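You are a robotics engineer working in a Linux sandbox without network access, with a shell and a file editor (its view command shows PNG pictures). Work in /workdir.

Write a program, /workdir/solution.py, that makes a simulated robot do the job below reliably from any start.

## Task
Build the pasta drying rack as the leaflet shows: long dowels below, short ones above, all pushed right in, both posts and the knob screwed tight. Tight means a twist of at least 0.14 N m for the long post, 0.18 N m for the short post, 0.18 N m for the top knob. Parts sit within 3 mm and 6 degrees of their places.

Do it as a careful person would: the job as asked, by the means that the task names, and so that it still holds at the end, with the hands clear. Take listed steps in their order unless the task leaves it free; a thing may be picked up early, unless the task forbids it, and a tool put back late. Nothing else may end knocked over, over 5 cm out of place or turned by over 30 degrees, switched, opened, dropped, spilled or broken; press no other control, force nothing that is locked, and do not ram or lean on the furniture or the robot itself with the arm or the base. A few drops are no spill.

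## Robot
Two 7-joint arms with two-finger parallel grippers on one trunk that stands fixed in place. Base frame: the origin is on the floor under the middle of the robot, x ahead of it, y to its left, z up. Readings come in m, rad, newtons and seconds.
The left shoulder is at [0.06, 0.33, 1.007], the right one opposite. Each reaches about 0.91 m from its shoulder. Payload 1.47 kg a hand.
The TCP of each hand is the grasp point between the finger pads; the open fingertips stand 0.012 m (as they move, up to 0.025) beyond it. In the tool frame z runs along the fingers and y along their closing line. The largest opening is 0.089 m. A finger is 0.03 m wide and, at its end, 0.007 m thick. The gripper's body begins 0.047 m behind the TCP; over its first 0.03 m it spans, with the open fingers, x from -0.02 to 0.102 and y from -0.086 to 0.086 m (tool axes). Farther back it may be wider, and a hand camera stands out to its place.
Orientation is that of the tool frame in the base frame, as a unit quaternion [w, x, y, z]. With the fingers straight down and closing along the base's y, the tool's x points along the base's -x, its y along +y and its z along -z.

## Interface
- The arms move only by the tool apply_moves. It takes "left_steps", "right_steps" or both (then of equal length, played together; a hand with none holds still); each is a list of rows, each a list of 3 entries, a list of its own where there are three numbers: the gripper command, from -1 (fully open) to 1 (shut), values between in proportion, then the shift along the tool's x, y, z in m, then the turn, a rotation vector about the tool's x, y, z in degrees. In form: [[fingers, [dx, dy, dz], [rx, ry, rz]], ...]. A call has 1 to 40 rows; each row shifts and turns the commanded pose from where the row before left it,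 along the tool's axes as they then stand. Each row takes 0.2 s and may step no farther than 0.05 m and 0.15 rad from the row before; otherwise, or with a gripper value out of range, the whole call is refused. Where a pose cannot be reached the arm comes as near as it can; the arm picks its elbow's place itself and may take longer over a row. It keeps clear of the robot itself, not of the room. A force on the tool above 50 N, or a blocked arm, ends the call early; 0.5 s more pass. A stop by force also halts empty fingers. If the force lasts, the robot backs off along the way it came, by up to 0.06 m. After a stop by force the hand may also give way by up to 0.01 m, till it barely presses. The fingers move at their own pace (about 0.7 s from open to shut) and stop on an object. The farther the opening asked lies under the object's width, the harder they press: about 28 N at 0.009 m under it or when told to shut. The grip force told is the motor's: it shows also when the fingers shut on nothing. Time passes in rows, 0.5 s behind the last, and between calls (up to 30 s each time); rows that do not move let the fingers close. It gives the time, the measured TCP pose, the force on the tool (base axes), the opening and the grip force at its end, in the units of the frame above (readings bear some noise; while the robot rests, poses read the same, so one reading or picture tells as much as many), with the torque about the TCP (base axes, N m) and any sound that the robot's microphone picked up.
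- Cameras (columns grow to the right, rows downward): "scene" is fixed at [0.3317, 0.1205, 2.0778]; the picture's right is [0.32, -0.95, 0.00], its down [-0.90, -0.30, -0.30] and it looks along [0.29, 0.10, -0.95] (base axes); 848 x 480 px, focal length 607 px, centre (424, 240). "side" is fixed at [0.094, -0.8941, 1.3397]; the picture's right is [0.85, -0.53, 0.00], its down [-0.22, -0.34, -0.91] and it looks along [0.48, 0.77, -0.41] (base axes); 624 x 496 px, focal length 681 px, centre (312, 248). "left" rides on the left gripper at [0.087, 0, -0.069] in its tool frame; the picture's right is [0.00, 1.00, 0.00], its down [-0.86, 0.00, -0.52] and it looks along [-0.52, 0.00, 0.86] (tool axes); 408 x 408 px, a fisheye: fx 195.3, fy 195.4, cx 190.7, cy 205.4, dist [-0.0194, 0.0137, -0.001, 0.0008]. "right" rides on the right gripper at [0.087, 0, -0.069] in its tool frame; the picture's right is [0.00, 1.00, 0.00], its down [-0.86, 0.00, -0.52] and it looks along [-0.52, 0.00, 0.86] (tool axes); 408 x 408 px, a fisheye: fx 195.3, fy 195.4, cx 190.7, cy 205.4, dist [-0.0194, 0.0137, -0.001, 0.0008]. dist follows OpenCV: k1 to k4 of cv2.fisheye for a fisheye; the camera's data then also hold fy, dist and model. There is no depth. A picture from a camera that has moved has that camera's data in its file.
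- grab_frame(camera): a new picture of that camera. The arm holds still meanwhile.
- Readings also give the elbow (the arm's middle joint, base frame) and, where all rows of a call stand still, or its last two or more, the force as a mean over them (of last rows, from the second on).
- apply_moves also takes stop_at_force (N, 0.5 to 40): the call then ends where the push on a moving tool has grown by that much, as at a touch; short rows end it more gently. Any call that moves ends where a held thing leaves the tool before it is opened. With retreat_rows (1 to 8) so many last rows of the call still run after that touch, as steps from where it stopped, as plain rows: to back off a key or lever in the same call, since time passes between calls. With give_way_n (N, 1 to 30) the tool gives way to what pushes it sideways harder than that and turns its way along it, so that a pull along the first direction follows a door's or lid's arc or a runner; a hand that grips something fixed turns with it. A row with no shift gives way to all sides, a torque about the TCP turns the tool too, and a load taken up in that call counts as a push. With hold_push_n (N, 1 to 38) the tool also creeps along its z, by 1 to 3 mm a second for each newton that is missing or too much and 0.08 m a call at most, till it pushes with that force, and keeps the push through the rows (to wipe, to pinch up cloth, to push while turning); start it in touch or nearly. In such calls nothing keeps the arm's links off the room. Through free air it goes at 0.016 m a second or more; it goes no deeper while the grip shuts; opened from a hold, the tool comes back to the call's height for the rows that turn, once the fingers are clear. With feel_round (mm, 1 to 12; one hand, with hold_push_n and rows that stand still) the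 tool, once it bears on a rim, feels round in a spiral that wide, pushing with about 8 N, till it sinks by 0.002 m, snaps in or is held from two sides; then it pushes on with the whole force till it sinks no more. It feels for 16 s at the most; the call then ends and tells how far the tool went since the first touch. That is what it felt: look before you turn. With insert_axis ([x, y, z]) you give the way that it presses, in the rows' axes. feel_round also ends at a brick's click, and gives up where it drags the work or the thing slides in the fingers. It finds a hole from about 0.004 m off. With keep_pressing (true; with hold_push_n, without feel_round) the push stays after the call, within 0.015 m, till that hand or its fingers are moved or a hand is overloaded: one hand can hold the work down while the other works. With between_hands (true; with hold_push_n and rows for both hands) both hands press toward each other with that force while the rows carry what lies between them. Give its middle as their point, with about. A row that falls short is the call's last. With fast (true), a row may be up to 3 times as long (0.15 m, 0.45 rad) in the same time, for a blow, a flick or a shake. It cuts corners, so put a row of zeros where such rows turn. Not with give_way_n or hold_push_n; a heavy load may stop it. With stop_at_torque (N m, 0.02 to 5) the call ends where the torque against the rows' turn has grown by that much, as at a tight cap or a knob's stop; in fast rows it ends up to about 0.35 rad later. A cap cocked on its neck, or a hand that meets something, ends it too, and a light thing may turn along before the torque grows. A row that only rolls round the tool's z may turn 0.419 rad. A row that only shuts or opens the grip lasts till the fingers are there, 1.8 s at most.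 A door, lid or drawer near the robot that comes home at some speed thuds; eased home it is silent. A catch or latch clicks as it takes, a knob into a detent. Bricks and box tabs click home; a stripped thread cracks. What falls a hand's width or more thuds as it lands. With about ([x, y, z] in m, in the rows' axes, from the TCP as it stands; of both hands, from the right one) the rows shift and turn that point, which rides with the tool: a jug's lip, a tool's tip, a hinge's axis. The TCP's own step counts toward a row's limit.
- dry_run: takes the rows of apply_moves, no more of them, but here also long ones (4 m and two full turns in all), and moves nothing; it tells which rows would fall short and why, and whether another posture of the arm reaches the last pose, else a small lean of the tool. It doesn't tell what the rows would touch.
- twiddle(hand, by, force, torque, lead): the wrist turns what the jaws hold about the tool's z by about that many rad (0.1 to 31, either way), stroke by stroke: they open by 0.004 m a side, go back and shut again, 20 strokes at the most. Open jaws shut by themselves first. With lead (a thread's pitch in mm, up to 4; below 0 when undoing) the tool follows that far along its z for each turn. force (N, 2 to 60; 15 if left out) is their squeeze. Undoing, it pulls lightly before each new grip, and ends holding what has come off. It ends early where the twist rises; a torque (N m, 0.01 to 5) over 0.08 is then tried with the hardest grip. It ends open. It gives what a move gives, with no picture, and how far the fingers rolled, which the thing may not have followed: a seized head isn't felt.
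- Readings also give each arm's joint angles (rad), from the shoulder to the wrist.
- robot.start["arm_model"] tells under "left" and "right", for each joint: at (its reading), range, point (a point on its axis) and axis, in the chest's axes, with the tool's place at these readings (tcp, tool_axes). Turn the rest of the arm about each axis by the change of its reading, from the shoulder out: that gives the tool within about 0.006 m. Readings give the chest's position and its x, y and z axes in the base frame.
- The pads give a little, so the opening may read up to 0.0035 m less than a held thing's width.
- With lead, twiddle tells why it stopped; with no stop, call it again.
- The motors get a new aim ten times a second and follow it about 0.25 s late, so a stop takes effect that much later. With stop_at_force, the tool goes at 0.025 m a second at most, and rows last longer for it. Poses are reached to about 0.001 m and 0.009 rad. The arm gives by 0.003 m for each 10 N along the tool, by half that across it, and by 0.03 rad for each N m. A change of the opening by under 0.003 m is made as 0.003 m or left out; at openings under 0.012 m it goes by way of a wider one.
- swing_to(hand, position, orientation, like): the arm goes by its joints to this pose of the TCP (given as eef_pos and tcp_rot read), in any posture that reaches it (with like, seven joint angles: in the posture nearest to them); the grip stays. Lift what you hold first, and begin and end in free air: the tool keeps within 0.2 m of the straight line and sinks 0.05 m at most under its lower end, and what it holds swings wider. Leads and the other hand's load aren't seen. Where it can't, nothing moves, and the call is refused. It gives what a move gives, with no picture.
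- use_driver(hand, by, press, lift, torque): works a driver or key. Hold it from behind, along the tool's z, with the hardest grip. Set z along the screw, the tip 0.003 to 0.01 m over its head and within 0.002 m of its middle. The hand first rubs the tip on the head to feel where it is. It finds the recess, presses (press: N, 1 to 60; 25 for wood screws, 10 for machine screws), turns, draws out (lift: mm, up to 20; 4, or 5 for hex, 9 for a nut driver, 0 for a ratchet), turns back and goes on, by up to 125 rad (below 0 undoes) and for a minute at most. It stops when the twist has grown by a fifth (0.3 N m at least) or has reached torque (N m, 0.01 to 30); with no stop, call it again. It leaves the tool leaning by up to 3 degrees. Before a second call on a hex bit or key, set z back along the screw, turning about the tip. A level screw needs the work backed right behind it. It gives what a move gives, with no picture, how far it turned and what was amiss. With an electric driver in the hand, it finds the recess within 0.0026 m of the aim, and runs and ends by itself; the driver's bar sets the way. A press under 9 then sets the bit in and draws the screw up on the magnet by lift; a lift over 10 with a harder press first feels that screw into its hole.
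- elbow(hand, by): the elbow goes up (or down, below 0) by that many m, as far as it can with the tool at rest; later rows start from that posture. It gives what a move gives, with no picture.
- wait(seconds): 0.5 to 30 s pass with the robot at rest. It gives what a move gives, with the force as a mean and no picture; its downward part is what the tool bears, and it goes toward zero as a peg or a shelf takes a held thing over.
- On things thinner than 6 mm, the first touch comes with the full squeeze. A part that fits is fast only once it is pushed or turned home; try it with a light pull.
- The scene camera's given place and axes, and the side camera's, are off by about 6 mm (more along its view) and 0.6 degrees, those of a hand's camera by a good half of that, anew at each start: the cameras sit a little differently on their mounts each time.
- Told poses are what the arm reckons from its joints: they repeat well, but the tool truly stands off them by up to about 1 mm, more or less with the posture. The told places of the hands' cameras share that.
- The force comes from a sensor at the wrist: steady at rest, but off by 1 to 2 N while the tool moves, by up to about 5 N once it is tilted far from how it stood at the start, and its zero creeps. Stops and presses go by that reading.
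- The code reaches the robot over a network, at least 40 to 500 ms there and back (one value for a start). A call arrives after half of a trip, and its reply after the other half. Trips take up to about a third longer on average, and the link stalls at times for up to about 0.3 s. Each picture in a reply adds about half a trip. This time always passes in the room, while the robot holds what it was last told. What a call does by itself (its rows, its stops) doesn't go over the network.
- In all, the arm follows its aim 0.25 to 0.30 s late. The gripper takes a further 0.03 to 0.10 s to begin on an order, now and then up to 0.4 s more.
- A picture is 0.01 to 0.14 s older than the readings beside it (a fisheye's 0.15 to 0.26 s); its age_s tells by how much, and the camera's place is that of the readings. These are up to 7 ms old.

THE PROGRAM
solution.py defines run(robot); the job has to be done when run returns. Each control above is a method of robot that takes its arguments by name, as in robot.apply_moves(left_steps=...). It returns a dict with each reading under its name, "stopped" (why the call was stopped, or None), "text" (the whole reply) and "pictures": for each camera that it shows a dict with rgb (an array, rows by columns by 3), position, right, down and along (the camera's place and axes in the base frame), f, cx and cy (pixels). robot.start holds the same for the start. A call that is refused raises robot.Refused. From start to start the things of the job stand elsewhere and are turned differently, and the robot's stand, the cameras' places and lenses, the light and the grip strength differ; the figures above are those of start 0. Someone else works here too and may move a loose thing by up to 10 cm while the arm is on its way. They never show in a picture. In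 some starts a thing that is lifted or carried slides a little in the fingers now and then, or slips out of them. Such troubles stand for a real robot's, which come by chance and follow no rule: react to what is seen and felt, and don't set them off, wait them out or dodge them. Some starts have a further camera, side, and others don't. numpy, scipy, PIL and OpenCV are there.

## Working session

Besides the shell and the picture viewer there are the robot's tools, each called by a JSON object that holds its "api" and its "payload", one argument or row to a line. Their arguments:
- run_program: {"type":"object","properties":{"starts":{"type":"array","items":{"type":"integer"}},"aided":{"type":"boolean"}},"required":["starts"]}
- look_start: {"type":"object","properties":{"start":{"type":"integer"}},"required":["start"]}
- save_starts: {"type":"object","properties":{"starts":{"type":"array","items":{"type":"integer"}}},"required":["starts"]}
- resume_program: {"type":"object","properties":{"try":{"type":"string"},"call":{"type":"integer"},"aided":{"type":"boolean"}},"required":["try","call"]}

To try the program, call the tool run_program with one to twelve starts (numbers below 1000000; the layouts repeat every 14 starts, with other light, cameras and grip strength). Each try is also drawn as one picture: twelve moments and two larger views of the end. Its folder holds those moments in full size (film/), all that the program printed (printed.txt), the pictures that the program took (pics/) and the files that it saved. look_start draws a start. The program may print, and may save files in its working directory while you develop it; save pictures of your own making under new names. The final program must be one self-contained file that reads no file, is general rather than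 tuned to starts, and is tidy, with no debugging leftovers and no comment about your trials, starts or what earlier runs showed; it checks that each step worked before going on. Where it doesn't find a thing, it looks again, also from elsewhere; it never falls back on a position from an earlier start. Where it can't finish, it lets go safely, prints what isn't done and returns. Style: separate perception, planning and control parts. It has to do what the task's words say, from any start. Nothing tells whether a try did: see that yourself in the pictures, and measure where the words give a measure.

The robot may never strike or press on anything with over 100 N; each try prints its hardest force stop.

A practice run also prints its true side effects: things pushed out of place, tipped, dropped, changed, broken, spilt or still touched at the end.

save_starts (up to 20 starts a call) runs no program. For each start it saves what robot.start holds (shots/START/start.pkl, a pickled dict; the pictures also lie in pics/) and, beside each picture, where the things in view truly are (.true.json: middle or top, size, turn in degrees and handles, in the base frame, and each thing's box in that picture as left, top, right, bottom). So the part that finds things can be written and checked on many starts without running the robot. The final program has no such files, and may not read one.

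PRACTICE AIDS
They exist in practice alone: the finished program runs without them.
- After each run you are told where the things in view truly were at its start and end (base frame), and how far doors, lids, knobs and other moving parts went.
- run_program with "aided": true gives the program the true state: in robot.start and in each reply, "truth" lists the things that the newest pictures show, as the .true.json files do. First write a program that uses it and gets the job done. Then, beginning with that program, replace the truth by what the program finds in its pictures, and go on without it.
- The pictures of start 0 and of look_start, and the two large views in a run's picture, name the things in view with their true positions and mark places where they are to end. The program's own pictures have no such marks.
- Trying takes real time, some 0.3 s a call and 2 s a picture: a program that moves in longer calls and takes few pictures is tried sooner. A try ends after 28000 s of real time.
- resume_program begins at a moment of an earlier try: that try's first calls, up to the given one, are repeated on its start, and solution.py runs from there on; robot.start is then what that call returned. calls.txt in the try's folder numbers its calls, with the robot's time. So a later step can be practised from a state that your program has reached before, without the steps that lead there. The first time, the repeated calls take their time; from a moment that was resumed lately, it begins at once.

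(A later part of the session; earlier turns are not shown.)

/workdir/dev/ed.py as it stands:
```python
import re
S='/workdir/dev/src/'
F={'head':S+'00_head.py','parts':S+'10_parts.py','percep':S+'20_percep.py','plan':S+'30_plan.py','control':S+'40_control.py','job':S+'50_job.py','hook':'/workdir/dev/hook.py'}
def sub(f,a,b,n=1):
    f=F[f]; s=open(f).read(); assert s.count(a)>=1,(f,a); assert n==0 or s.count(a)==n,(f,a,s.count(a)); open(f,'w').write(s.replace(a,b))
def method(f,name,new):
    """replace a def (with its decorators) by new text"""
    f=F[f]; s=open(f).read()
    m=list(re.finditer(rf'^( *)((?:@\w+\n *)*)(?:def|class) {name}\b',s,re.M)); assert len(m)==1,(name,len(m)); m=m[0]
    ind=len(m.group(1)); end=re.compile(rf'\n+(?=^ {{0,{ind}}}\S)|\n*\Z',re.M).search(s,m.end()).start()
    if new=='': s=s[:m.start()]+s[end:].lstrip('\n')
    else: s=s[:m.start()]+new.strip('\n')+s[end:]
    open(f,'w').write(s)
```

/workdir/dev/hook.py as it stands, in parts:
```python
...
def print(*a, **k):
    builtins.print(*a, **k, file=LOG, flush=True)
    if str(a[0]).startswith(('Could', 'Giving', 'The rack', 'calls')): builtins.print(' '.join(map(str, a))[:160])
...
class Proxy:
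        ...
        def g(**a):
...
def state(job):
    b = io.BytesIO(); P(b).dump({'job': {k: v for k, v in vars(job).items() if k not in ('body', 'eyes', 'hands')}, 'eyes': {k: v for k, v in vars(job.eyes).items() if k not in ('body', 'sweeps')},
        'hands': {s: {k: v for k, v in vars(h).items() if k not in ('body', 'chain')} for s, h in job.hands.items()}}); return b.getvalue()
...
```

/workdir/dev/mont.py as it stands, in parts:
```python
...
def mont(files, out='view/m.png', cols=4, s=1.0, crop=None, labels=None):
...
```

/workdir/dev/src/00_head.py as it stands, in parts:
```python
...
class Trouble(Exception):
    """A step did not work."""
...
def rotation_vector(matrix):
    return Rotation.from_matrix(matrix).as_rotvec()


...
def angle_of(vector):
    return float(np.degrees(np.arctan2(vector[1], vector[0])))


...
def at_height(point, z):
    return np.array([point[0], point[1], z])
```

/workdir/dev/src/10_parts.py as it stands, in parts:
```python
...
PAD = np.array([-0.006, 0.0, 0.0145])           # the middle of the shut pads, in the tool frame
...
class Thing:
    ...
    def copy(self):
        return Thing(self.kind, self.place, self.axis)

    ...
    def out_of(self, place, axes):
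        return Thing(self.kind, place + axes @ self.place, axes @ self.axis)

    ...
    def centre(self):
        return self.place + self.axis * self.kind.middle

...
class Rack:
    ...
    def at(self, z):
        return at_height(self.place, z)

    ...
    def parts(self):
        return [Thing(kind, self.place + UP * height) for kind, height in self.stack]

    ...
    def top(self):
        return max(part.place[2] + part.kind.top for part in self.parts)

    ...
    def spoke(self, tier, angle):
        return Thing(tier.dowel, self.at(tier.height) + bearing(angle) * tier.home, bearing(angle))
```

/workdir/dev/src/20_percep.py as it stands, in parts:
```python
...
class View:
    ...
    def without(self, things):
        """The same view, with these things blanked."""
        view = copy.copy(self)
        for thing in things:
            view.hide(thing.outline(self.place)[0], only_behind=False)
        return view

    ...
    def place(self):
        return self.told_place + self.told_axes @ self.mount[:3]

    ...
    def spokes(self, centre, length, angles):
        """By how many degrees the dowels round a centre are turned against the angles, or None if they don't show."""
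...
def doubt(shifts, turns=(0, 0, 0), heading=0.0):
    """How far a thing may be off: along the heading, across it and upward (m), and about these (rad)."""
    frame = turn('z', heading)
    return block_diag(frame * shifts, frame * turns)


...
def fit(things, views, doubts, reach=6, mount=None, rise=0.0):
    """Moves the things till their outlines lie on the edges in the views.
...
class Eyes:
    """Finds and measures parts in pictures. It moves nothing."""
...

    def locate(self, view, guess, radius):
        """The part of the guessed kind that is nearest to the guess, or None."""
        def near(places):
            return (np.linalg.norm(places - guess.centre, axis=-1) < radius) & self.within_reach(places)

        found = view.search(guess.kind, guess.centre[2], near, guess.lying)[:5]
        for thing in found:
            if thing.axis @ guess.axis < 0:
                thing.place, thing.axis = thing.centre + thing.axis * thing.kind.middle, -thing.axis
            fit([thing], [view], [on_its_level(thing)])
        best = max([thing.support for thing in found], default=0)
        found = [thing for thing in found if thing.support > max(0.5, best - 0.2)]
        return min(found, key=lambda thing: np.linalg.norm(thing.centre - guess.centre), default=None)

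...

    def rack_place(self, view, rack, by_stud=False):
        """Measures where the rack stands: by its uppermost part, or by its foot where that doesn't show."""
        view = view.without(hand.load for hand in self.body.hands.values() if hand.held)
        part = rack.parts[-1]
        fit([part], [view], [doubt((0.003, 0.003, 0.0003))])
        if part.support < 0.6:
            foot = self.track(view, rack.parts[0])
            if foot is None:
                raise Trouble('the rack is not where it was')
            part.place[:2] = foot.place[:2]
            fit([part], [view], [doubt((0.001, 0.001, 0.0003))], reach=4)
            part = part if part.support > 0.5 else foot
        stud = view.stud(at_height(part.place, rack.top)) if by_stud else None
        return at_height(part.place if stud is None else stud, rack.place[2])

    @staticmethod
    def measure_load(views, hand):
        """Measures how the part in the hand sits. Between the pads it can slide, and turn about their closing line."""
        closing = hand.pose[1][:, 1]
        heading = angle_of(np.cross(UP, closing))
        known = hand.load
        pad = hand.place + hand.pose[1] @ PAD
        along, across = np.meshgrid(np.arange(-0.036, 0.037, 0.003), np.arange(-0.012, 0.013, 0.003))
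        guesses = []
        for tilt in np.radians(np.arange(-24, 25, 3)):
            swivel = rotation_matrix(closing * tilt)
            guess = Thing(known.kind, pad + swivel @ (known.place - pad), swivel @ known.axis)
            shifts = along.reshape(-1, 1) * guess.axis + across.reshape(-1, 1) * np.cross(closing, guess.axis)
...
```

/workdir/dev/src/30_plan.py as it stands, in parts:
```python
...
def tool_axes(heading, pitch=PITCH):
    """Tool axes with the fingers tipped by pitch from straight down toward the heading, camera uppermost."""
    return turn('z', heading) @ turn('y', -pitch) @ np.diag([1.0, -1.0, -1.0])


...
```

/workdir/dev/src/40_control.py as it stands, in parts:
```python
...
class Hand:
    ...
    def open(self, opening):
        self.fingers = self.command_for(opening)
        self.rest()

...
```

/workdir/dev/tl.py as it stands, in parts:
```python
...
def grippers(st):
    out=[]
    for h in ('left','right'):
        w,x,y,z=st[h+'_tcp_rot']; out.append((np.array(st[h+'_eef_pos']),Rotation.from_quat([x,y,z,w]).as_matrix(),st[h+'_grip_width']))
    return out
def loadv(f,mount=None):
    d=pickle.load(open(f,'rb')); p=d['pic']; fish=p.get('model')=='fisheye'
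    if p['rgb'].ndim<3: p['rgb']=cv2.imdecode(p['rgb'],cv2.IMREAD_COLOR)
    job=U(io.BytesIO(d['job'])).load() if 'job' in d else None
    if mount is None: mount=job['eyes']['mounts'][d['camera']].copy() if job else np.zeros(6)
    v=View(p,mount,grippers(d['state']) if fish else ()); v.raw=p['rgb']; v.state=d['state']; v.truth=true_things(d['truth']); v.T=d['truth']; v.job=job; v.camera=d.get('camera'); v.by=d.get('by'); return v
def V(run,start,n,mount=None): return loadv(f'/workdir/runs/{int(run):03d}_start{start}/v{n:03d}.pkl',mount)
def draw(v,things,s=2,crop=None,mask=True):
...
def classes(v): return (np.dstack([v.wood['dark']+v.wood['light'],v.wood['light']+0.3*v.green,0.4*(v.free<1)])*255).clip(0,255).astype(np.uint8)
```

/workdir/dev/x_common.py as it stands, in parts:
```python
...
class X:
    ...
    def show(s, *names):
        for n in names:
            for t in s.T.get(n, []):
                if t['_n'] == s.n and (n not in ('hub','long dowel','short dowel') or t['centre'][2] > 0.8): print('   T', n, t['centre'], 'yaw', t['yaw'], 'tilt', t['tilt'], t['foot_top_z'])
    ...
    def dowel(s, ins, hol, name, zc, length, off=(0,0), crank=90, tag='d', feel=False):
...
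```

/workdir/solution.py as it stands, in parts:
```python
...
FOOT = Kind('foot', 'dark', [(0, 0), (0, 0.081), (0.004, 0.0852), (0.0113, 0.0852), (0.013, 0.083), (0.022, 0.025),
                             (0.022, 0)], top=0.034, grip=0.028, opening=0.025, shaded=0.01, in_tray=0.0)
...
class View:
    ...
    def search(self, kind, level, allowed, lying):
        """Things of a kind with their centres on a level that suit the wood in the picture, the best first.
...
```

{"api": "resume_program", "payload": {
  "try": "032_start7",
  "call": 658,
  "aided": true
}}

```text
start 7: the program crashed; ended at 1266 s after 127 calls; force stops 0; side effects: none; picture: runs/033_start7/film.png
truly, at the start (base frame, m): drying rack foot middle [0.677, 0.011, 0.757], turned 163.0 degrees; hub middle [0.649, 0.206, 0.758], turned -90.0 degrees; long dowel middle [0.709, 0.271, 0.761], turned -90.0 degrees; long dowel middle [0.709, 0.311, 0.761], turned -90.0 degrees; long dowel middle [0.71, 0.351, 0.761], turned -90.0 degrees; long dowel middle [0.71, 0.391, 0.761], turned -90.0 degrees; hub middle [0.67, -0.188, 0.758], turned -100.0 degrees; short dowel middle [0.718, -0.263, 0.761], turned -100.0 degrees; short dowel middle [0.711, -0.302, 0.761], turned -100.0 degrees; short dowel middle [0.705, -0.342, 0.761], turned -100.0 degrees; short dowel middle [0.698, -0.381, 0.761], turned -100.0 degrees; long post middle [0.834, 0.211, 0.816], turned -90.0 degrees; short post middle [0.852, -0.225, 0.795], turned -100.0 degrees; top knob middle [0.763, -0.21, 0.763], turned -100.0 degrees; juice glass middle [0.6, 0.8, 0.945], turned -90.0 degrees
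truly, at the end (base frame, m): drying rack foot middle [0.605, 0.01, 0.757], turned 172.0 degrees; hub middle [0.605, 0.01, 0.88], turned 134.0 degrees; long dowel middle [0.667, 0.073, 0.878], turned 136.0 degrees; long dowel middle [0.667, -0.053, 0.88], turned 45.0 degrees; long dowel middle [0.544, -0.054, 0.878], turned -44.0 degrees; long dowel middle [0.544, 0.072, 0.878], turned -135.0 degrees; hub middle [0.605, 0.009, 0.968], turned -19.0 degrees; short dowel middle [0.585, -0.056, 0.968], turned -17.0 degrees; short dowel middle [0.711, -0.302, 0.761], turned -100.0 degrees; short dowel middle [0.705, -0.342, 0.761], turned -100.0 degrees; short dowel middle [0.698, -0.381, 0.761], turned -100.0 degrees; long post middle [0.605, 0.01, 0.834], turned -113.0 degrees; short post middle [0.605, 0.01, 0.943], turned -62.0 degrees; top knob middle [0.763, -0.21, 0.763], turned -100.0 degrees; juice glass middle [0.6, 0.8, 0.945], turned -90.0 degrees
Could not push short dowel 1 in: the rack is not where it was.
Could not turn the hub on: the rack is not where it was.
Could not turn the hub on: the dowel is not in the hub.
Traceback (most recent call last):
  File "solution.py", line 1620, in run
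    D.calls = CALL0; _run(Proxy(robot)); print('calls', D.calls, 't', D.t)
                     ~~~~^^^^^^^^^^^^^^
  File "solution.py", line 1483, in run
    action(*arguments)
    ~~~~~~^^^^^^^^^^^^
  File "solution.py", line 1615, in f
    return action(*a)
  File "solution.py", line 1433, in turn_on
    self.grip_spoke(hand, tier, self.find_spoke(hand), tier.home)
                                ~~~~~~~~~~~~~~~^^^^^^
  File "solution.py", line 1408, in find_spoke
    angle = tier.spokes[-1]
            ~~~~~~~~~~~^^^^
IndexError: list index out of range
```

```bash
cd /workdir; cat runs/033_start7/log.txt | cut -c1-220; cat dev/mont.py
```

```text
== 18 push short dowel 1 in call 658 t 0 cpu 1
   track #1 short dowel sup 1.00 err [ 1.4  1.2 -0.2] dyaw 0.5 slope 0.0
   track #2 short dowel sup 1.00 err [ 0.5  1.1 -0.2] dyaw 0.4 slope 0.0
    rack #3 [606   8] [0.3 0.7]
    rack #4 [606   8] [-0.7  0.1]
    load moved [ 0.1 -0.3 -0.1]    #4 short dowel sup 0.80 err [-0.1  0.9  0. ] dyaw -0.0 slope 0.2
    hole -92.7 err 0.3
   track #5 foot sup 0.77 err [-0.1  0.6 -0.2]
    rack #5 [606   8] [-1.1  0.6]
    hole -89.0 err 4.0
    guarded r stop short by [ 0.5 -4.5  0.4] F [ 0.5 -1.4 -2.2]
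    press -0.1/4 -0.1/8 -0.2/11 -0.1/16 1.6/19 5.9/20 8.0/22 8.6/24 10.4/25 11.2/26 19.0/23 21.4/23
    track None
Could not push short dowel 1 in: the rack is not where it was.
== 18 push short dowel 1 in call 732 t 1185 cpu 2
    rack #8 [606   8] [0.2 0.7]
    spokes -5.0 err -0.0
   track #9 foot sup 0.72 err [-0.7  1.3 -0.2]
    rack #9 [606   8] [-0.7  1.3]
   track #10 foot sup 0.57 err [-0.6  0.9 -0.2]
    rack #10 [606   9] [-0.6 -0.1]
    spokes 3.5 err 0.5
    guarded r stop short by [ 0.8 -8.4 -0.1] F [ 1.1 -1.4 -4. ]
    press 0.3/4 0.2/7 0.5/11 0.9/15 1.3/19 2.3/23 2.8/27 3.0/30 3.2/32
== 19 turn the hub on call 765 t 1233 cpu 2
    track None
Could not turn the hub on: the rack is not where it was.
== 19 turn the hub on call 777 t 1253 cpu 2
    rack #12 [605   9] [0.7 0.9]
    spokes None False
Could not turn the hub on: the dowel is not in the hub.
== 19 turn the hub on call 785 t 1266 cpu 2
import sys, argparse, pickle, numpy as np
from PIL import Image, ImageDraw
def load(f):
    if isinstance(f, np.ndarray): return Image.fromarray(f)
    if f.endswith('.pkl'): return Image.fromarray(pickle.load(open(f,'rb'))['pic']['rgb'])
    return Image.open(f).convert('RGB')
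def mont(files, out='view/m.png', cols=4, s=1.0, crop=None, labels=None):
    ims=[]
    for i,f in enumerate(files):
        im=load(f)
        if crop: im=im.crop(crop)
        im=im.resize((int(im.width*s),int(im.height*s)),Image.LANCZOS if s!=1 else Image.NEAREST)
        lab = labels[i] if labels else (f.split('/')[-1] if isinstance(f,str) else '')
        ImageDraw.Draw(im).text((3,3),lab,fill=(255,255,0)); ims.append(im)
    w=max(i.width for i in ims); h=max(i.height for i in ims); rows=(len(ims)+cols-1)//cols
    M=Image.new('RGB',(w*min(cols,len(ims)),h*rows))
    for k,im in enumerate(ims): M.paste(im,((k%cols)*w,(k//cols)*h))
    M.save(out)
if __name__=='__main__':
    ap=argparse.ArgumentParser(); ap.add_argument('files',nargs='+'); ap.add_argument('-o',default='view/m.png'); ap.add_argument('-c',type=int,default=4); ap.add_argument('-s',type=float,default=1); ap.add_argument('--crop',type=int,nargs=4)
    a=ap.parse_args(); mont(a.files,a.o,a.c,a.s,crop=a.crop)
```

```bash
cd /workdir; cat > /tmp/a.py <<'E'
exec(open('/workdir/dev/tl.py').read())
ims=[];L=[]
for n in (3,4,5,6,7,8,10,11,12):
    v=V('033',7,n); r=v.job['job']['rack']
    ims.append(draw(v,[r.parts[-1],r.parts[0]],1.2)); L.append(f'{n} {v.camera} {v.by}')
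    print(n,[(t['name'],np.round(t['centre'],4).tolist(),t['yaw']) for t in v.T if t['centre'][2]>0.96])
mont(ims,cols=3,labels=L)
E
python /tmp/a.py
```

```text
3 [('hub', [0.606, 0.008, 0.968], -3.0), ('short dowel', [0.606, -0.119, 1.008], 0.0)]
4 [('hub', [0.606, 0.008, 0.968], -3.0), ('short dowel', [0.606, -0.119, 1.008], 0.0)]
5 [('hub', [0.606, 0.008, 0.968], -3.0), ('short dowel', [0.601, -0.104, 0.967], -3.0)]
6 [('hub', [0.606, 0.008, 0.968], -3.0), ('short dowel', [0.601, -0.104, 0.967], -3.0)]
7 [('hub', [0.606, 0.009, 0.968], -3.0), ('short dowel', [0.605, -0.06, 0.971], 0.0)]
8 [('hub', [0.606, 0.008, 0.968], -6.0), ('short dowel', [0.601, -0.062, 0.969], -4.0)]
10 [('hub', [0.606, 0.009, 0.968], -4.0), ('short dowel', [0.604, -0.061, 0.97], -1.0)]
11 [('hub', [0.607, 0.016, 0.97], -3.0), ('short dowel', [0.606, -0.052, 0.971], -1.0)]
12 [('hub', [0.605, 0.009, 0.968], -19.0), ('short dowel', [0.585, -0.056, 0.968], -17.0)]
```

View /workdir/view/m.png

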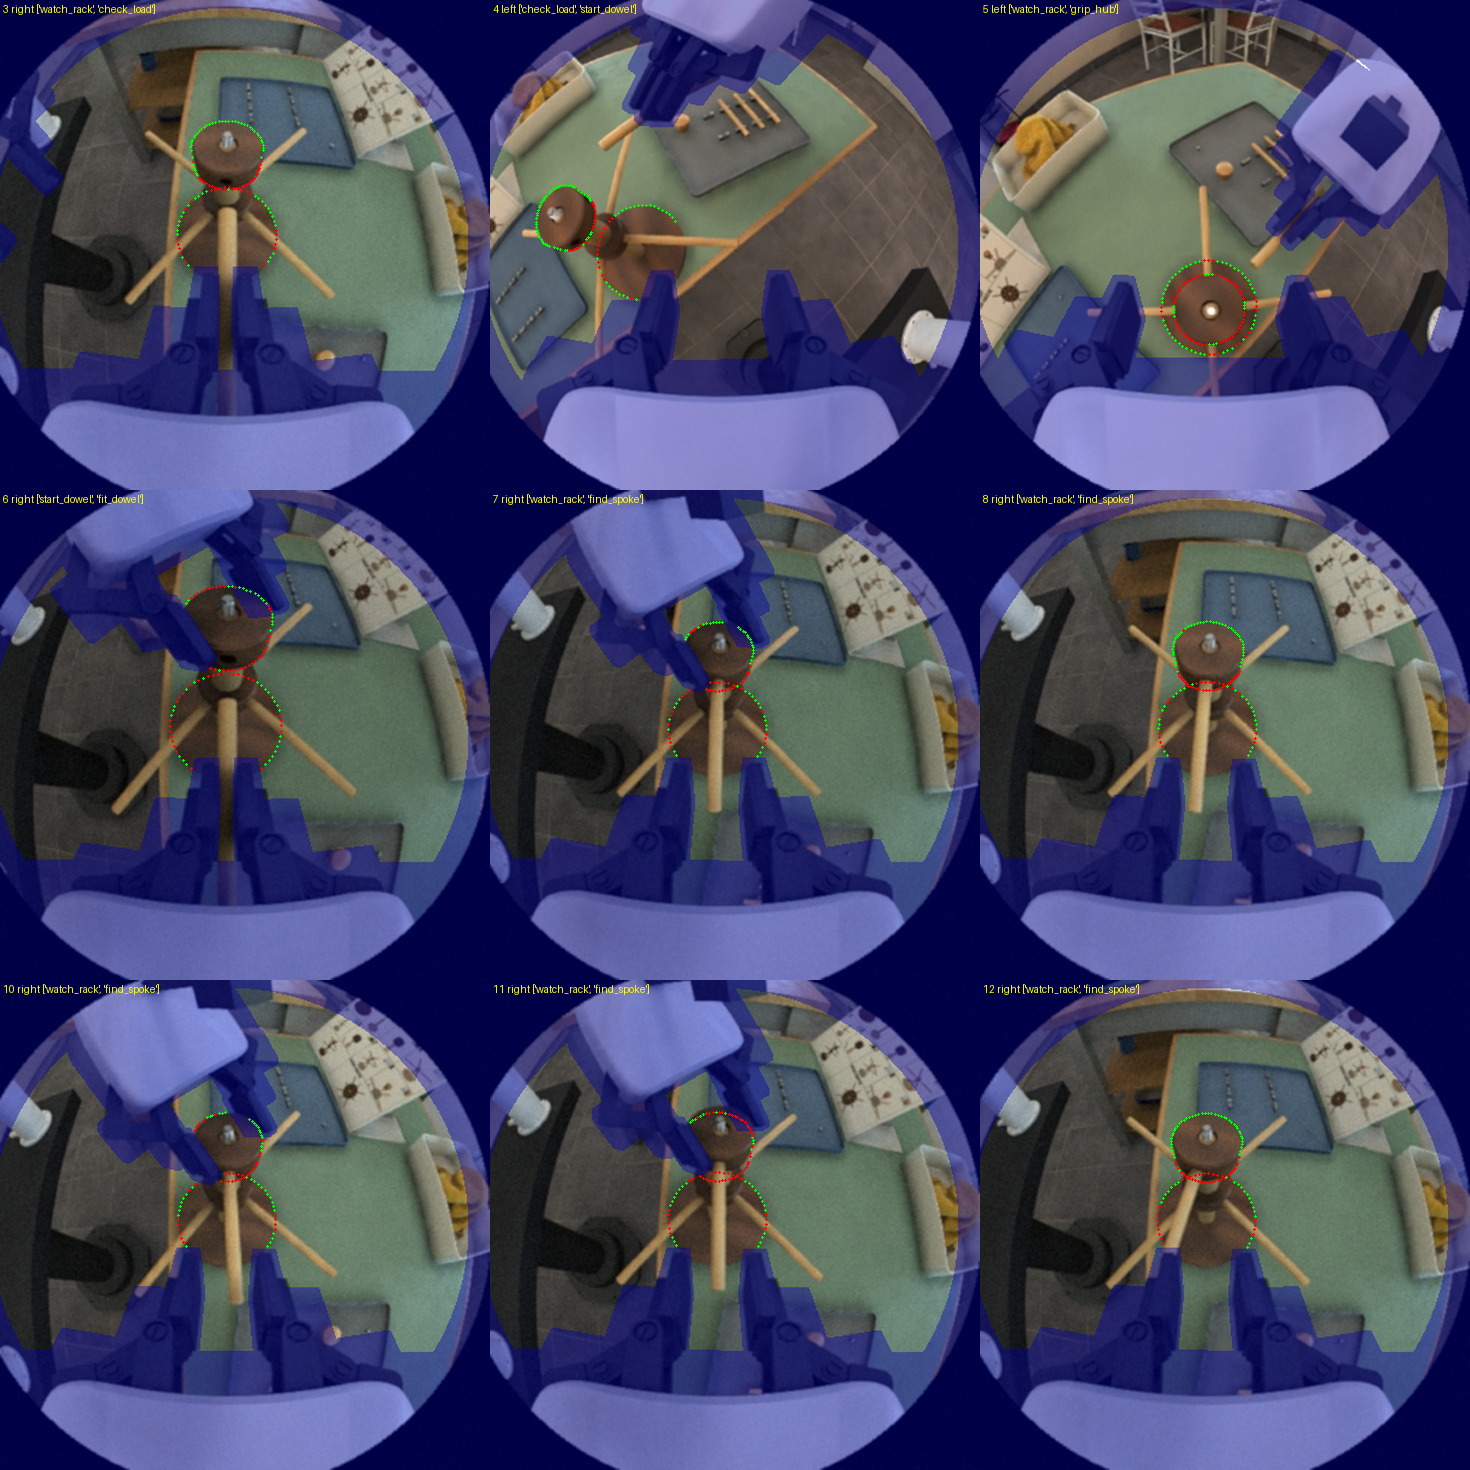

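```bash
cd /workdir; cat > /tmp/a.py <<'E'
exec(open('/workdir/dev/tl.py').read())
np.set_printoptions(precision=1)
for n in (6,7,10,11):
    v=V('033',7,n); P,A,w=grippers(v.state)[0]
    print(n,(P+A@PAD)*1000,w,np.degrees(rotation_vector(A@tool_axes(angle_of(A[:,2])).T)),angle_of(A[:,2]),v.state['left_contact_force'],v.state['left_ft_torque'],[(t['name'],t['centre'],t['tilt']) for t in v.T if 'foot' in t['name'] or 'post' in t['name']])
E
python /tmp/a.py
```

```text
6 [605.    8.7 967.5] 0.0559 [-0.2 -0.   0.1] -47.72334401365628 [-0.4, 0.6, -0.8] [-0.15, -0.1, 0.01] [('drying rack foot', [0.605, 0.008, 0.757], 0), ('long post', [0.605, 0.008, 0.834], 0), ('short post', [0.605, 0.008, 0.943], 0)]
7 [605.5   9.9 967.7] 0.0559 [-0.4 -0.2  0.1] -47.48905859868521 [-0.7, -0.5, -0.9] [-0.15, -0.09, 0.0] [('drying rack foot', [0.606, 0.008, 0.757], 0), ('long post', [0.606, 0.009, 0.834], 0), ('short post', [0.606, 0.009, 0.943], 0)]
10 [605.1   9.1 968.3] 0.0559 [-0.4  0.   0.3] -49.41067218056222 [-0.6, 0.6, -0.9] [-0.17, -0.1, 0.0] [('drying rack foot', [0.606, 0.008, 0.757], 0), ('long post', [0.606, 0.008, 0.834], 0), ('short post', [0.606, 0.008, 0.943], 0)]
11 [606.9  15.7 969.4] 0.0559 [-0.4  0.4  0.6] -48.29137270350456 [-1.6, -0.6, -1.1] [-0.19, -0.07, 0.01] [('drying rack foot', [0.605, 0.01, 0.758], 2), ('long post', [0.606, 0.012, 0.835], 2), ('short post', [0.607, 0.015, 0.944], 2)]
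```

```bash
cd /workdir; cat > /tmp/a.py <<'E'
exec(open('/workdir/dev/tl.py').read())
v=V('033',7,12); r=v.job['job']['rack']; t=r.tiers[-1]
print(t.spokes, r.tiers[0].spokes)
others=[r.spoke(o,e) for o in r.tiers[:-1] for e in o.spokes]
w=v.without(others)
print(v.spokes(r.at(t.height),t.dowel.length,[t.spokes[-1]]),w.spokes(r.at(t.height),t.dowel.length,[t.spokes[-1]]))
c=(120,80,280,280)
v6=V('033',7,6)
mont([draw(w,[],3,c),cv2.resize(classes(w)[c[1]:c[3],c[0]:c[2]],None,fx=3,fy=3),draw(v6,[],3,c)],cols=3)
E
python /tmp/a.py
```

```text
[-90.54757621282009] [404.7370256583339, 314.7370256583339, 224.73702565833386, 134.73702565833386]
-15.5 None
```

View /workdir/view/m.png

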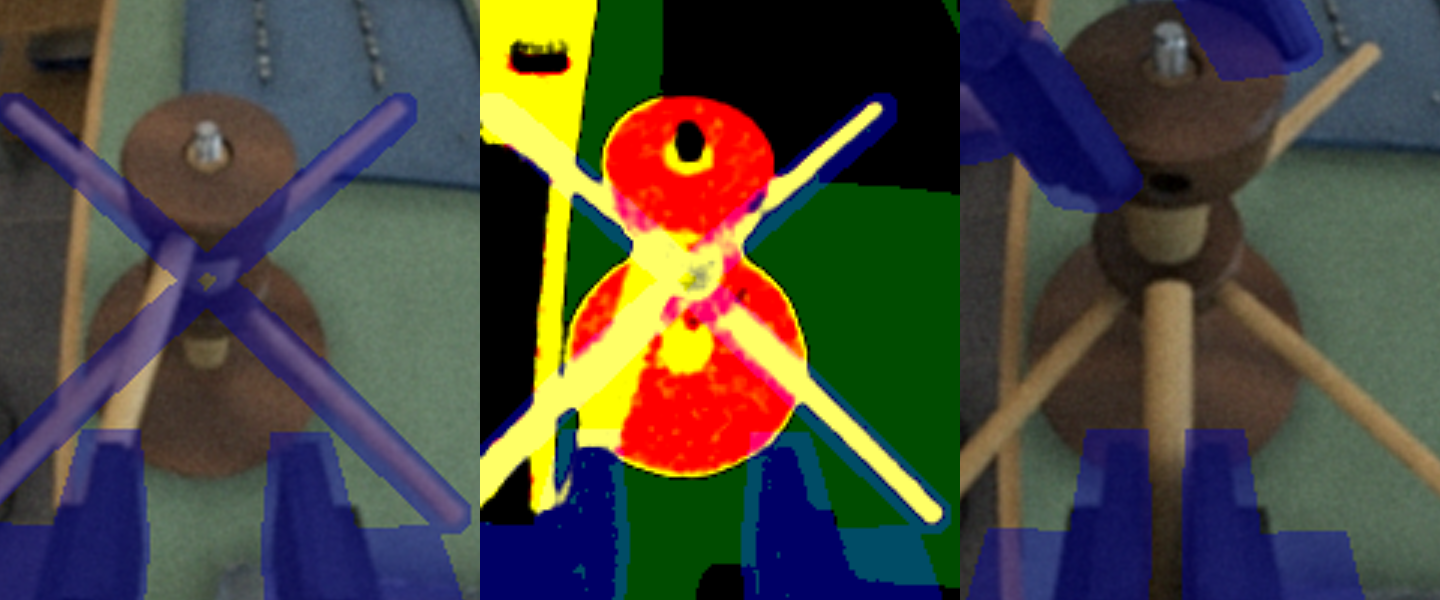

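```bash
cd /workdir; cat > dev/t14.py <<'E'
exec(open('/workdir/dev/tl.py').read())
import types,collections
np.set_printoptions(precision=1)
class H:
    def __init__(s,st,g,held): s.pose=g[:2]; s.held=held
    @property
    def load(s): return s.held.out_of(*s.pose)
def eyes_for(v):
    G=grippers(v.state); hands={n:H(v.state,G[i],v.job['hands'][s]['held']) for i,(n,s) in enumerate((('left',1),('right',-1)))}
    for n,h in hands.items(): h.chain=types.SimpleNamespace(shoulder=np.array([0.06,0.33*(1 if n=='left' else -1),1.0]))
    e=Eyes(types.SimpleNamespace(hands=hands)); vars(e).update(v.job['eyes']); return e
def files(runs,by):
    for r in runs:
        for f in sorted(glob.glob(f'/workdir/runs/{r}_start*/v*.pkl')):
            d=pickle.load(open(f,'rb'))
            if d['by'][0] in by: yield f
if __name__=='__main__':
    res=collections.defaultdict(list)
    for f in files(sys.argv[1].split(','),('watch_rack','check_load','start_dowel')):
        try: v=loadv(f)
        except Exception as ex: continue
        r=v.job['job']['rack']
        if not hasattr(r,'stack'): continue
        e=eyes_for(v); top=r.parts[-1]
        T=[t for t in v.truth if t.kind is top.kind and np.linalg.norm(t.place-top.place)<0.03]
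        if not T: continue
        for stud in (False,True):
            try: p=(e.rack_place(v,r,stud)-T[0].place)[:2]*1000
            except Trouble: p=np.array([99,99.])
            res[(stud,len(r.stack),'/'.join(v.by))].append((np.linalg.norm(p),f[14:]))
    for k in sorted(res):
        a=np.array([x[0] for x in res[k]]); print(k,len(a),'med %.1f max %.1f'%(np.median(a),a.max()),[x[1] for x in res[k] if x[0]>2][:4])
E
python dev/t14.py 029,030,031,032,033
```

```text
Traceback (most recent call last):
  File "/workdir/dev/t14.py", line 24, in <module>
    e=eyes_for(v); top=r.parts[-1]
                       ~~~~~~~^^^^
IndexError: list index out of range
```

```bash
cd /workdir; sed -i "s/if not hasattr(r,'stack'): continue/if not getattr(r,'stack',0) or not isinstance(r.stack[0],tuple): continue/" dev/t14.py; python dev/t14.py 028,029,030,031,032,033
```

```text
Traceback (most recent call last):
  File "/workdir/dev/t14.py", line 24, in <module>
    e=eyes_for(v); top=r.parts[-1]
                       ^^^^^^^
  File "10_parts", line 161, in parts
AttributeError: 'Rack' object has no attribute 'place'
```

```bash
cd /workdir; python - <<'E'
s=open('dev/t14.py').read()
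s=s.replace("        if not getattr(r,'stack',0) or not isinstance(r.stack[0],tuple): continue\n","""        if 'place' not in vars(r):
            P=vars(r).pop('parts'); r.place=P[0].place.copy(); r.stack=[(p.kind,p.place[2]-r.place[2]) for p in P]
""")
open('dev/t14.py','w').write(s)
E
python dev/t14.py 026,027,028,029,030,031,032,033
```

```text
Traceback (most recent call last):
  File "/workdir/dev/t14.py", line 24, in <module>
    P=vars(r).pop('parts'); r.place=P[0].place.copy(); r.stack=[(p.kind,p.place[2]-r.place[2]) for p in P]
KeyError: 'parts'
```

```bash
cd /workdir; cat > /tmp/a.py <<'E'
exec(open('/workdir/dev/tl.py').read())
for r in range(22,34):
    for d in glob.glob(f'/workdir/runs/{r:03d}_*'):
        fs=sorted(glob.glob(d+'/v*.pkl'))
        if not fs: continue
        try:
            v=loadv(fs[-1]); R=v.job['job']['rack']; print(d,len(fs),{k:type(x).__name__ for k,x in vars(R).items()}, [vars(t).keys() for t in R.tiers][:1])
        except Exception as e: print(d,len(fs),e)
E
python /tmp/a.py
```

```text
/workdir/runs/024_start10 17 {'foot': 'Thing', 'stack': 'list', 'tiers': 'list', 'seat': 'float64', 'top': 'float64'} []
/workdir/runs/024_start12 17 {'foot': 'Thing', 'stack': 'list', 'tiers': 'list', 'seat': 'float64', 'top': 'float64'} []
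/workdir/runs/024_start1 17 {'foot': 'Thing', 'stack': 'list', 'tiers': 'list', 'seat': 'float64', 'top': 'float64'} []
/workdir/runs/025_start1 22 {'foot': 'Thing', 'stack': 'list', 'tiers': 'list', 'seat': 'float64', 'top': 'float64'} []
/workdir/runs/025_start10 19 {'foot': 'Thing', 'stack': 'list', 'tiers': 'list', 'seat': 'float64', 'top': 'float64'} []
/workdir/runs/026_start1 22 {'foot': 'Thing', 'stack': 'list', 'tiers': 'list', 'seat': 'float64', 'top': 'float64'} []
/workdir/runs/026_start10 23 {'foot': 'Thing', 'stack': 'list', 'tiers': 'list', 'seat': 'float64', 'top': 'float64'} []
/workdir/runs/027_start10 1 {'foot': 'Thing', 'stack': 'list', 'tiers': 'list', 'seat': 'float64', 'top': 'float64'} []
/workdir/runs/028_start12 29 {'foot': 'Thing', 'stack': 'list', 'tiers': 'list', 'seat': 'float64', 'top': 'float64'} [dict_keys(['dowel', 'side', 'height', 'spokes', 'home'])]
/workdir/runs/028_start10 31 {'foot': 'Thing', 'stack': 'list', 'tiers': 'list', 'seat': 'float64', 'top': 'float64'} [dict_keys(['dowel', 'side', 'height', 'spokes', 'home'])]
/workdir/runs/029_start7 39 {'foot': 'Thing', 'stack': 'list', 'tiers': 'list', 'seat': 'float64', 'top': 'float64'} [dict_keys(['dowel', 'side', 'height', 'spokes', 'home'])]
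/workdir/runs/029_start13 54 {'foot': 'Thing', 'stack': 'list', 'tiers': 'list', 'seat': 'float64', 'top': 'float64'} [dict_keys(['dowel', 'side', 'height', 'spokes', 'home'])]
/workdir/runs/030_start13 18 {'place': 'ndarray', 'stack': 'list', 'tiers': 'list'} []
/workdir/runs/031_start13 25 {'place': 'ndarray', 'stack': 'list', 'tiers': 'list'} [dict_keys(['dowel', 'side', 'height', 'spokes', 'home'])]
/workdir/runs/032_start12 30 {'place': 'ndarray', 'stack': 'list', 'tiers': 'list'} [dict_keys(['dowel', 'side', 'height', 'spokes', 'home'])]
/workdir/runs/032_start7 72 {'place': 'ndarray', 'stack': 'list', 'tiers': 'list'} [dict_keys(['dowel', 'side', 'height', 'spokes', 'home'])]
/workdir/runs/033_start7 12 {'place': 'ndarray', 'stack': 'list', 'tiers': 'list'} [dict_keys(['dowel', 'side', 'height', 'spokes', 'home'])]
```

```bash
cd /workdir; python - <<'E'
s=open('dev/t14.py').read()
s=s.replace("P=vars(r).pop('parts'); r.place","P=[r.foot]+[p for p in r.stack if p is not r.foot]; vars(r).pop('top'); r.place")
open('dev/t14.py','w').write(s)
E
python dev/t14.py 028,029,030,031,032,033 > /tmp/old.txt; cat > /tmp/e.py <<'E'
exec(open('/workdir/dev/ed.py').read())
method('percep','rack_place','''
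    def rack_place(self, view, rack, by_stud=False):
        """Measures where the rack stands: by its uppermost part, or by its foot where that doesn't show."""
        view = view.without(hand.load for hand in self.body.hands.values() if hand.held)
        rack = copy.copy(rack)

        def measure(index, spread):
            things = rack.things
            part = things.pop(index)
            in_line = [thing for thing in things
                       if thing.kind.wood == part.kind.wood or thing.centre[2] > part.centre[2] - 0.001]
            fit([part], [view.without(in_line)], [doubt((spread, spread, 0.0003))])
            if part.support > 0.6:
                rack.place = at_height(part.place, rack.place[2])
            return part.support > 0.6

        uppermost = len(rack.stack) - 1
        if not measure(uppermost, 0.003):
            if not measure(0, 0.01):
                foot = self.locate(view, rack.parts[0], 0.13, least=0.35)
                rack.place = rack.place if foot is None else foot.place
                if not measure(0, 0.003):
                    raise Trouble('the rack is not where it was')
            measure(uppermost, 0.001)
        stud = view.stud(rack.at(rack.top)) if by_stud else None
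        return rack.place if stud is None else at_height(stud, rack.place[2])
''')
sub('percep',"def locate(self, view, guess, radius):","def locate(self, view, guess, radius, least=0.5):")
sub('percep',"max(0.5, best - 0.2)","max(least, best - 0.2)")
E
python /tmp/e.py; python dev/t14.py 028,029,030,031,032,033 > /tmp/new.txt; paste -d'\n' /tmp/old.txt /tmp/new.txt | sed 's/watch_rack\///; s/.pkl//g' | cut -c1-170
```

```text
Traceback (most recent call last):
  File "/workdir/dev/t14.py", line 24, in <module>
    P=[r.foot]+[p for p in r.stack if p is not r.foot]; vars(r).pop('top'); r.place=P[0].place.copy(); r.stack=[(p.kind,p.place[2]-r.place[2]) for p in P]
                                                                                                                 ^^^^^^
AttributeError: 'tuple' object has no attribute 'kind'
Traceback (most recent call last):
  File "/workdir/dev/t14.py", line 24, in <module>
    P=[r.foot]+[p for p in r.stack if p is not r.foot]; vars(r).pop('top'); r.place=P[0].place.copy(); r.stack=[(p.kind,p.place[2]-r.place[2]) for p in P]
                                                                                                                 ^^^^^^
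AttributeError: 'tuple' object has no attribute 'kind'
```

```bash
cd /workdir; python - <<'E'
s=open('dev/t14.py').read()
import re
s=re.sub(r"P=\[r.foot\].*\n","vars(r).pop('top'); r.place=r.foot.place.copy(); r.stack=[(FOOT,0.0)]+[(k,z-r.place[2] if z>0.5 else z) for k,z in r.stack if k is not FOOT]\n",s)
s=s.replace("        e=eyes_for(v); top","        if OLD: exec(OLD,globals()); Eyes.rack_place=rack_place\n        e=eyes_for(v); top")
s=s.replace("if __name__","""OLD=None
if len(sys.argv)>2:
    import re,textwrap
    OLD=textwrap.dedent(re.search(r'    def rack_place.*?\\n\\n',open('/workdir/runs/033_start7/solution.py').read(),re.S).group(0))
if __name__""")
open('dev/t14.py','w').write(s)
E
python dev/t14.py 028,029,030,031,032,033 old > /tmp/old.txt;python dev/t14.py 028,029,030,031,032,033 > /tmp/new.txt; paste -d'\n' /tmp/old.txt /tmp/new.txt | sed 's/watch_rack\///; s/.pkl//g' | cut -c1-150
```

```text
(False, 1, 'check_load/mount') 3 med 1.1 max 1.7 []
(False, 1, 'check_load/mount') 3 med 1.1 max 1.7 []
(False, 1, 'check_load') 3 med 0.7 max 1.7 []
(False, 1, 'check_load') 3 med 0.7 max 1.7 []
(False, 1, 'draw_foot') 21 med 0.8 max 2.5 ['029_start13/v016', '030_start13/v016']
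(False, 1, 'draw_foot') 21 med 0.8 max 2.5 ['029_start13/v016', '030_start13/v016']
(False, 1, 'mount') 4 med 0.9 max 2.1 ['029_start13/v019']
(False, 1, 'mount') 4 med 0.9 max 2.1 ['029_start13/v019']
(False, 2, 'check_load/mount') 3 med 1.2 max 2.2 ['032_start7/v026']
(False, 2, 'check_load/mount') 3 med 1.2 max 2.2 ['032_start7/v026']
(False, 2, 'check_load') 3 med 1.1 max 1.3 []
(False, 2, 'check_load') 3 med 1.1 max 1.3 []
(False, 2, 'mount') 4 med 1.2 max 2.7 ['029_start13/v023']
(False, 2, 'mount') 4 med 1.2 max 2.7 ['029_start13/v023']
(False, 2, 'tighten') 7 med 1.1 max 3.1 ['029_start13/v020']
(False, 2, 'tighten') 7 med 1.1 max 3.1 ['029_start13/v020']
(False, 3, 'check_load/mount') 1 med 1.4 max 1.4 []
(False, 3, 'check_load/mount') 1 med 1.1 max 1.1 []
(False, 3, 'check_load/start_dowel') 5 med 1.5 max 1.9 []
(False, 3, 'check_load/start_dowel') 5 med 1.5 max 1.9 []
(False, 3, 'start_dowel/f') 1 med 1.7 max 1.7 []
(False, 3, 'start_dowel/f') 1 med 1.8 max 1.8 []
(False, 3, 'start_dowel/fit_dowel') 4 med 0.9 max 1.0 []
(False, 3, 'start_dowel/fit_dowel') 4 med 1.1 max 1.3 []
(False, 3, 'aim_hub') 12 med 1.3 max 2.3 ['029_start13/v024', '031_start13/v012', '031_start13/v014']
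(False, 3, 'aim_hub') 12 med 1.3 max 2.5 ['029_start13/v024', '031_start13/v012', '031_start13/v014', '031_start13/v016']
(False, 3, 'check_load') 6 med 1.2 max 1.9 []
(False, 3, 'check_load') 6 med 1.4 max 2.2 ['031_start13/v019']
(False, 3, 'find_spoke') 2 med 2.9 max 4.8 ['032_start7/v056']
(False, 3, 'find_spoke') 2 med 0.9 max 1.0 []
(False, 3, 'grip_hub') 24 med 1.0 max 2.2 ['031_start13/v013', '032_start7/v047']
(False, 3, 'grip_hub') 24 med 1.0 max 2.0 ['031_start13/v013']
(False, 3, 'mount') 1 med 1.2 max 1.2 []
(False, 3, 'mount') 1 med 1.1 max 1.1 []
(False, 3, 'start_dowel') 16 med 1.7 max 2.6 ['029_start13/v029', '029_start13/v034', '029_start13/v042']
(False, 3, 'start_dowel') 16 med 1.8 max 2.6 ['029_start13/v029', '029_start13/v032', '029_start13/v034', '029_start13/v039']
(False, 4, 'check_load/mount') 1 med 0.5 max 0.5 []
(False, 4, 'check_load/mount') 1 med 0.8 max 0.8 []
(False, 4, 'check_load') 1 med 1.8 max 1.8 []
(False, 4, 'check_load') 1 med 2.0 max 2.0 ['032_start7/v065']
(False, 4, 'mount') 4 med 0.5 max 0.9 []
(False, 4, 'mount') 4 med 0.1 max 0.3 []
(False, 4, 'tighten') 2 med 1.4 max 2.2 ['029_start13/v048']
(False, 4, 'tighten') 2 med 1.6 max 2.6 ['029_start13/v048']
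(False, 5, 'check_load/start_dowel') 1 med 0.7 max 0.7 []
(False, 5, 'check_load/start_dowel') 1 med 0.7 max 0.7 []
(False, 5, 'start_dowel/fit_dowel') 1 med 140.0 max 140.0 ['033_start7/v006']
(False, 5, 'start_dowel/fit_dowel') 1 med 0.8 max 0.8 []
(False, 5, 'aim_hub') 2 med 0.8 max 1.1 []
(False, 5, 'aim_hub') 2 med 0.9 max 1.1 []
(False, 5, 'check_load') 1 med 0.8 max 0.8 []
(False, 5, 'check_load') 1 med 0.6 max 0.6 []
(False, 5, 'find_spoke') 5 med 1.1 max 140.0 ['033_start7/v007', '033_start7/v011']
(False, 5, 'find_spoke') 5 med 0.7 max 6.0 ['033_start7/v011']
(False, 5, 'grip_hub') 3 med 1.5 max 1.6 []
(False, 5, 'grip_hub') 3 med 1.5 max 1.6 []
(True, 1, 'check_load/mount') 3 med 1.9 max 2.3 ['031_start13/v004']
(True, 1, 'check_load/mount') 3 med 1.9 max 2.3 ['031_start13/v004']
(True, 1, 'check_load') 3 med 0.8 max 1.8 []
(True, 1, 'check_load') 3 med 0.8 max 1.8 []
(True, 1, 'draw_foot') 21 med 0.7 max 1.8 []
(True, 1, 'draw_foot') 21 med 0.7 max 1.8 []
(True, 1, 'mount') 4 med 1.1 max 2.3 ['029_start13/v019']
(True, 1, 'mount') 4 med 1.1 max 2.3 ['029_start13/v019']
(True, 2, 'check_load/mount') 3 med 1.2 max 2.2 ['032_start7/v026']
(True, 2, 'check_load/mount') 3 med 1.2 max 2.2 ['032_start7/v026']
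(True, 2, 'check_load') 3 med 1.0 max 1.2 []
(True, 2, 'check_load') 3 med 1.0 max 1.2 []
(True, 2, 'mount') 4 med 1.4 max 2.4 ['029_start13/v023']
(True, 2, 'mount') 4 med 1.4 max 2.4 ['029_start13/v023']
(True, 2, 'tighten') 7 med 3.8 max 5.2 ['028_start10/v020', '028_start12/v020', '029_start13/v020', '029_start7/v020']
(True, 2, 'tighten') 7 med 3.8 max 5.2 ['028_start10/v020', '028_start12/v020', '029_start13/v020', '029_start7/v020']
(True, 3, 'check_load/mount') 1 med 0.6 max 0.6 []
(True, 3, 'check_load/mount') 1 med 0.6 max 0.6 []
(True, 3, 'check_load/start_dowel') 5 med 2.1 max 2.8 ['032_start7/v034', '032_start7/v040', '032_start7/v046']
(True, 3, 'check_load/start_dowel') 5 med 2.1 max 2.7 ['032_start7/v034', '032_start7/v040', '032_start7/v046']
(True, 3, 'start_dowel/f') 1 med 1.4 max 1.4 []
(True, 3, 'start_dowel/f') 1 med 1.6 max 1.6 []
(True, 3, 'start_dowel/fit_dowel') 4 med 1.5 max 2.3 ['032_start7/v048']
(True, 3, 'start_dowel/fit_dowel') 4 med 1.7 max 2.5 ['032_start7/v048']
(True, 3, 'aim_hub') 12 med 1.3 max 2.2 ['031_start13/v014']
(True, 3, 'aim_hub') 12 med 1.3 max 2.2 ['031_start13/v014']
(True, 3, 'check_load') 6 med 1.2 max 1.8 []
(True, 3, 'check_load') 6 med 1.1 max 1.8 []
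(True, 3, 'find_spoke') 2 med 3.7 max 4.0 ['032_start7/v055', '032_start7/v056']
(True, 3, 'find_spoke') 2 med 2.5 max 3.4 ['032_start7/v055']
(True, 3, 'grip_hub') 24 med 0.7 max 1.9 []
(True, 3, 'grip_hub') 24 med 0.7 max 1.9 []
(True, 3, 'mount') 1 med 0.4 max 0.4 []
(True, 3, 'mount') 1 med 0.4 max 0.4 []
(True, 3, 'start_dowel') 16 med 1.5 max 3.4 ['029_start13/v029', '029_start13/v034', '029_start13/v039']
(True, 3, 'start_dowel') 16 med 1.6 max 3.6 ['029_start13/v029', '029_start13/v034', '029_start13/v039']
(True, 4, 'check_load/mount') 1 med 0.5 max 0.5 []
(True, 4, 'check_load/mount') 1 med 0.8 max 0.8 []
(True, 4, 'check_load') 1 med 1.6 max 1.6 []
(True, 4, 'check_load') 1 med 1.6 max 1.6 []
(True, 4, 'mount') 4 med 0.6 max 0.7 []
(True, 4, 'mount') 4 med 0.6 max 0.7 []
(True, 4, 'tighten') 2 med 2.6 max 4.3 ['029_start13/v048']
(True, 4, 'tighten') 2 med 2.6 max 4.4 ['029_start13/v048']
(True, 5, 'check_load/start_dowel') 1 med 1.1 max 1.1 []
(True, 5, 'check_load/start_dowel') 1 med 1.1 max 1.1 []
(True, 5, 'start_dowel/fit_dowel') 1 med 140.0 max 140.0 ['033_start7/v006']
(True, 5, 'start_dowel/fit_dowel') 1 med 2.1 max 2.1 ['033_start7/v006']
(True, 5, 'aim_hub') 2 med 1.1 max 1.2 []
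(True, 5, 'aim_hub') 2 med 1.1 max 1.2 []
(True, 5, 'check_load') 1 med 0.7 max 0.7 []
(True, 5, 'check_load') 1 med 0.7 max 0.7 []
(True, 5, 'find_spoke') 5 med 1.5 max 140.0 ['033_start7/v007', '033_start7/v011']
(True, 5, 'find_spoke') 5 med 1.5 max 4.5 ['033_start7/v011']
(True, 5, 'grip_hub') 3 med 1.2 max 1.3 []
(True, 5, 'grip_hub') 3 med 1.2 max 1.3 []
```

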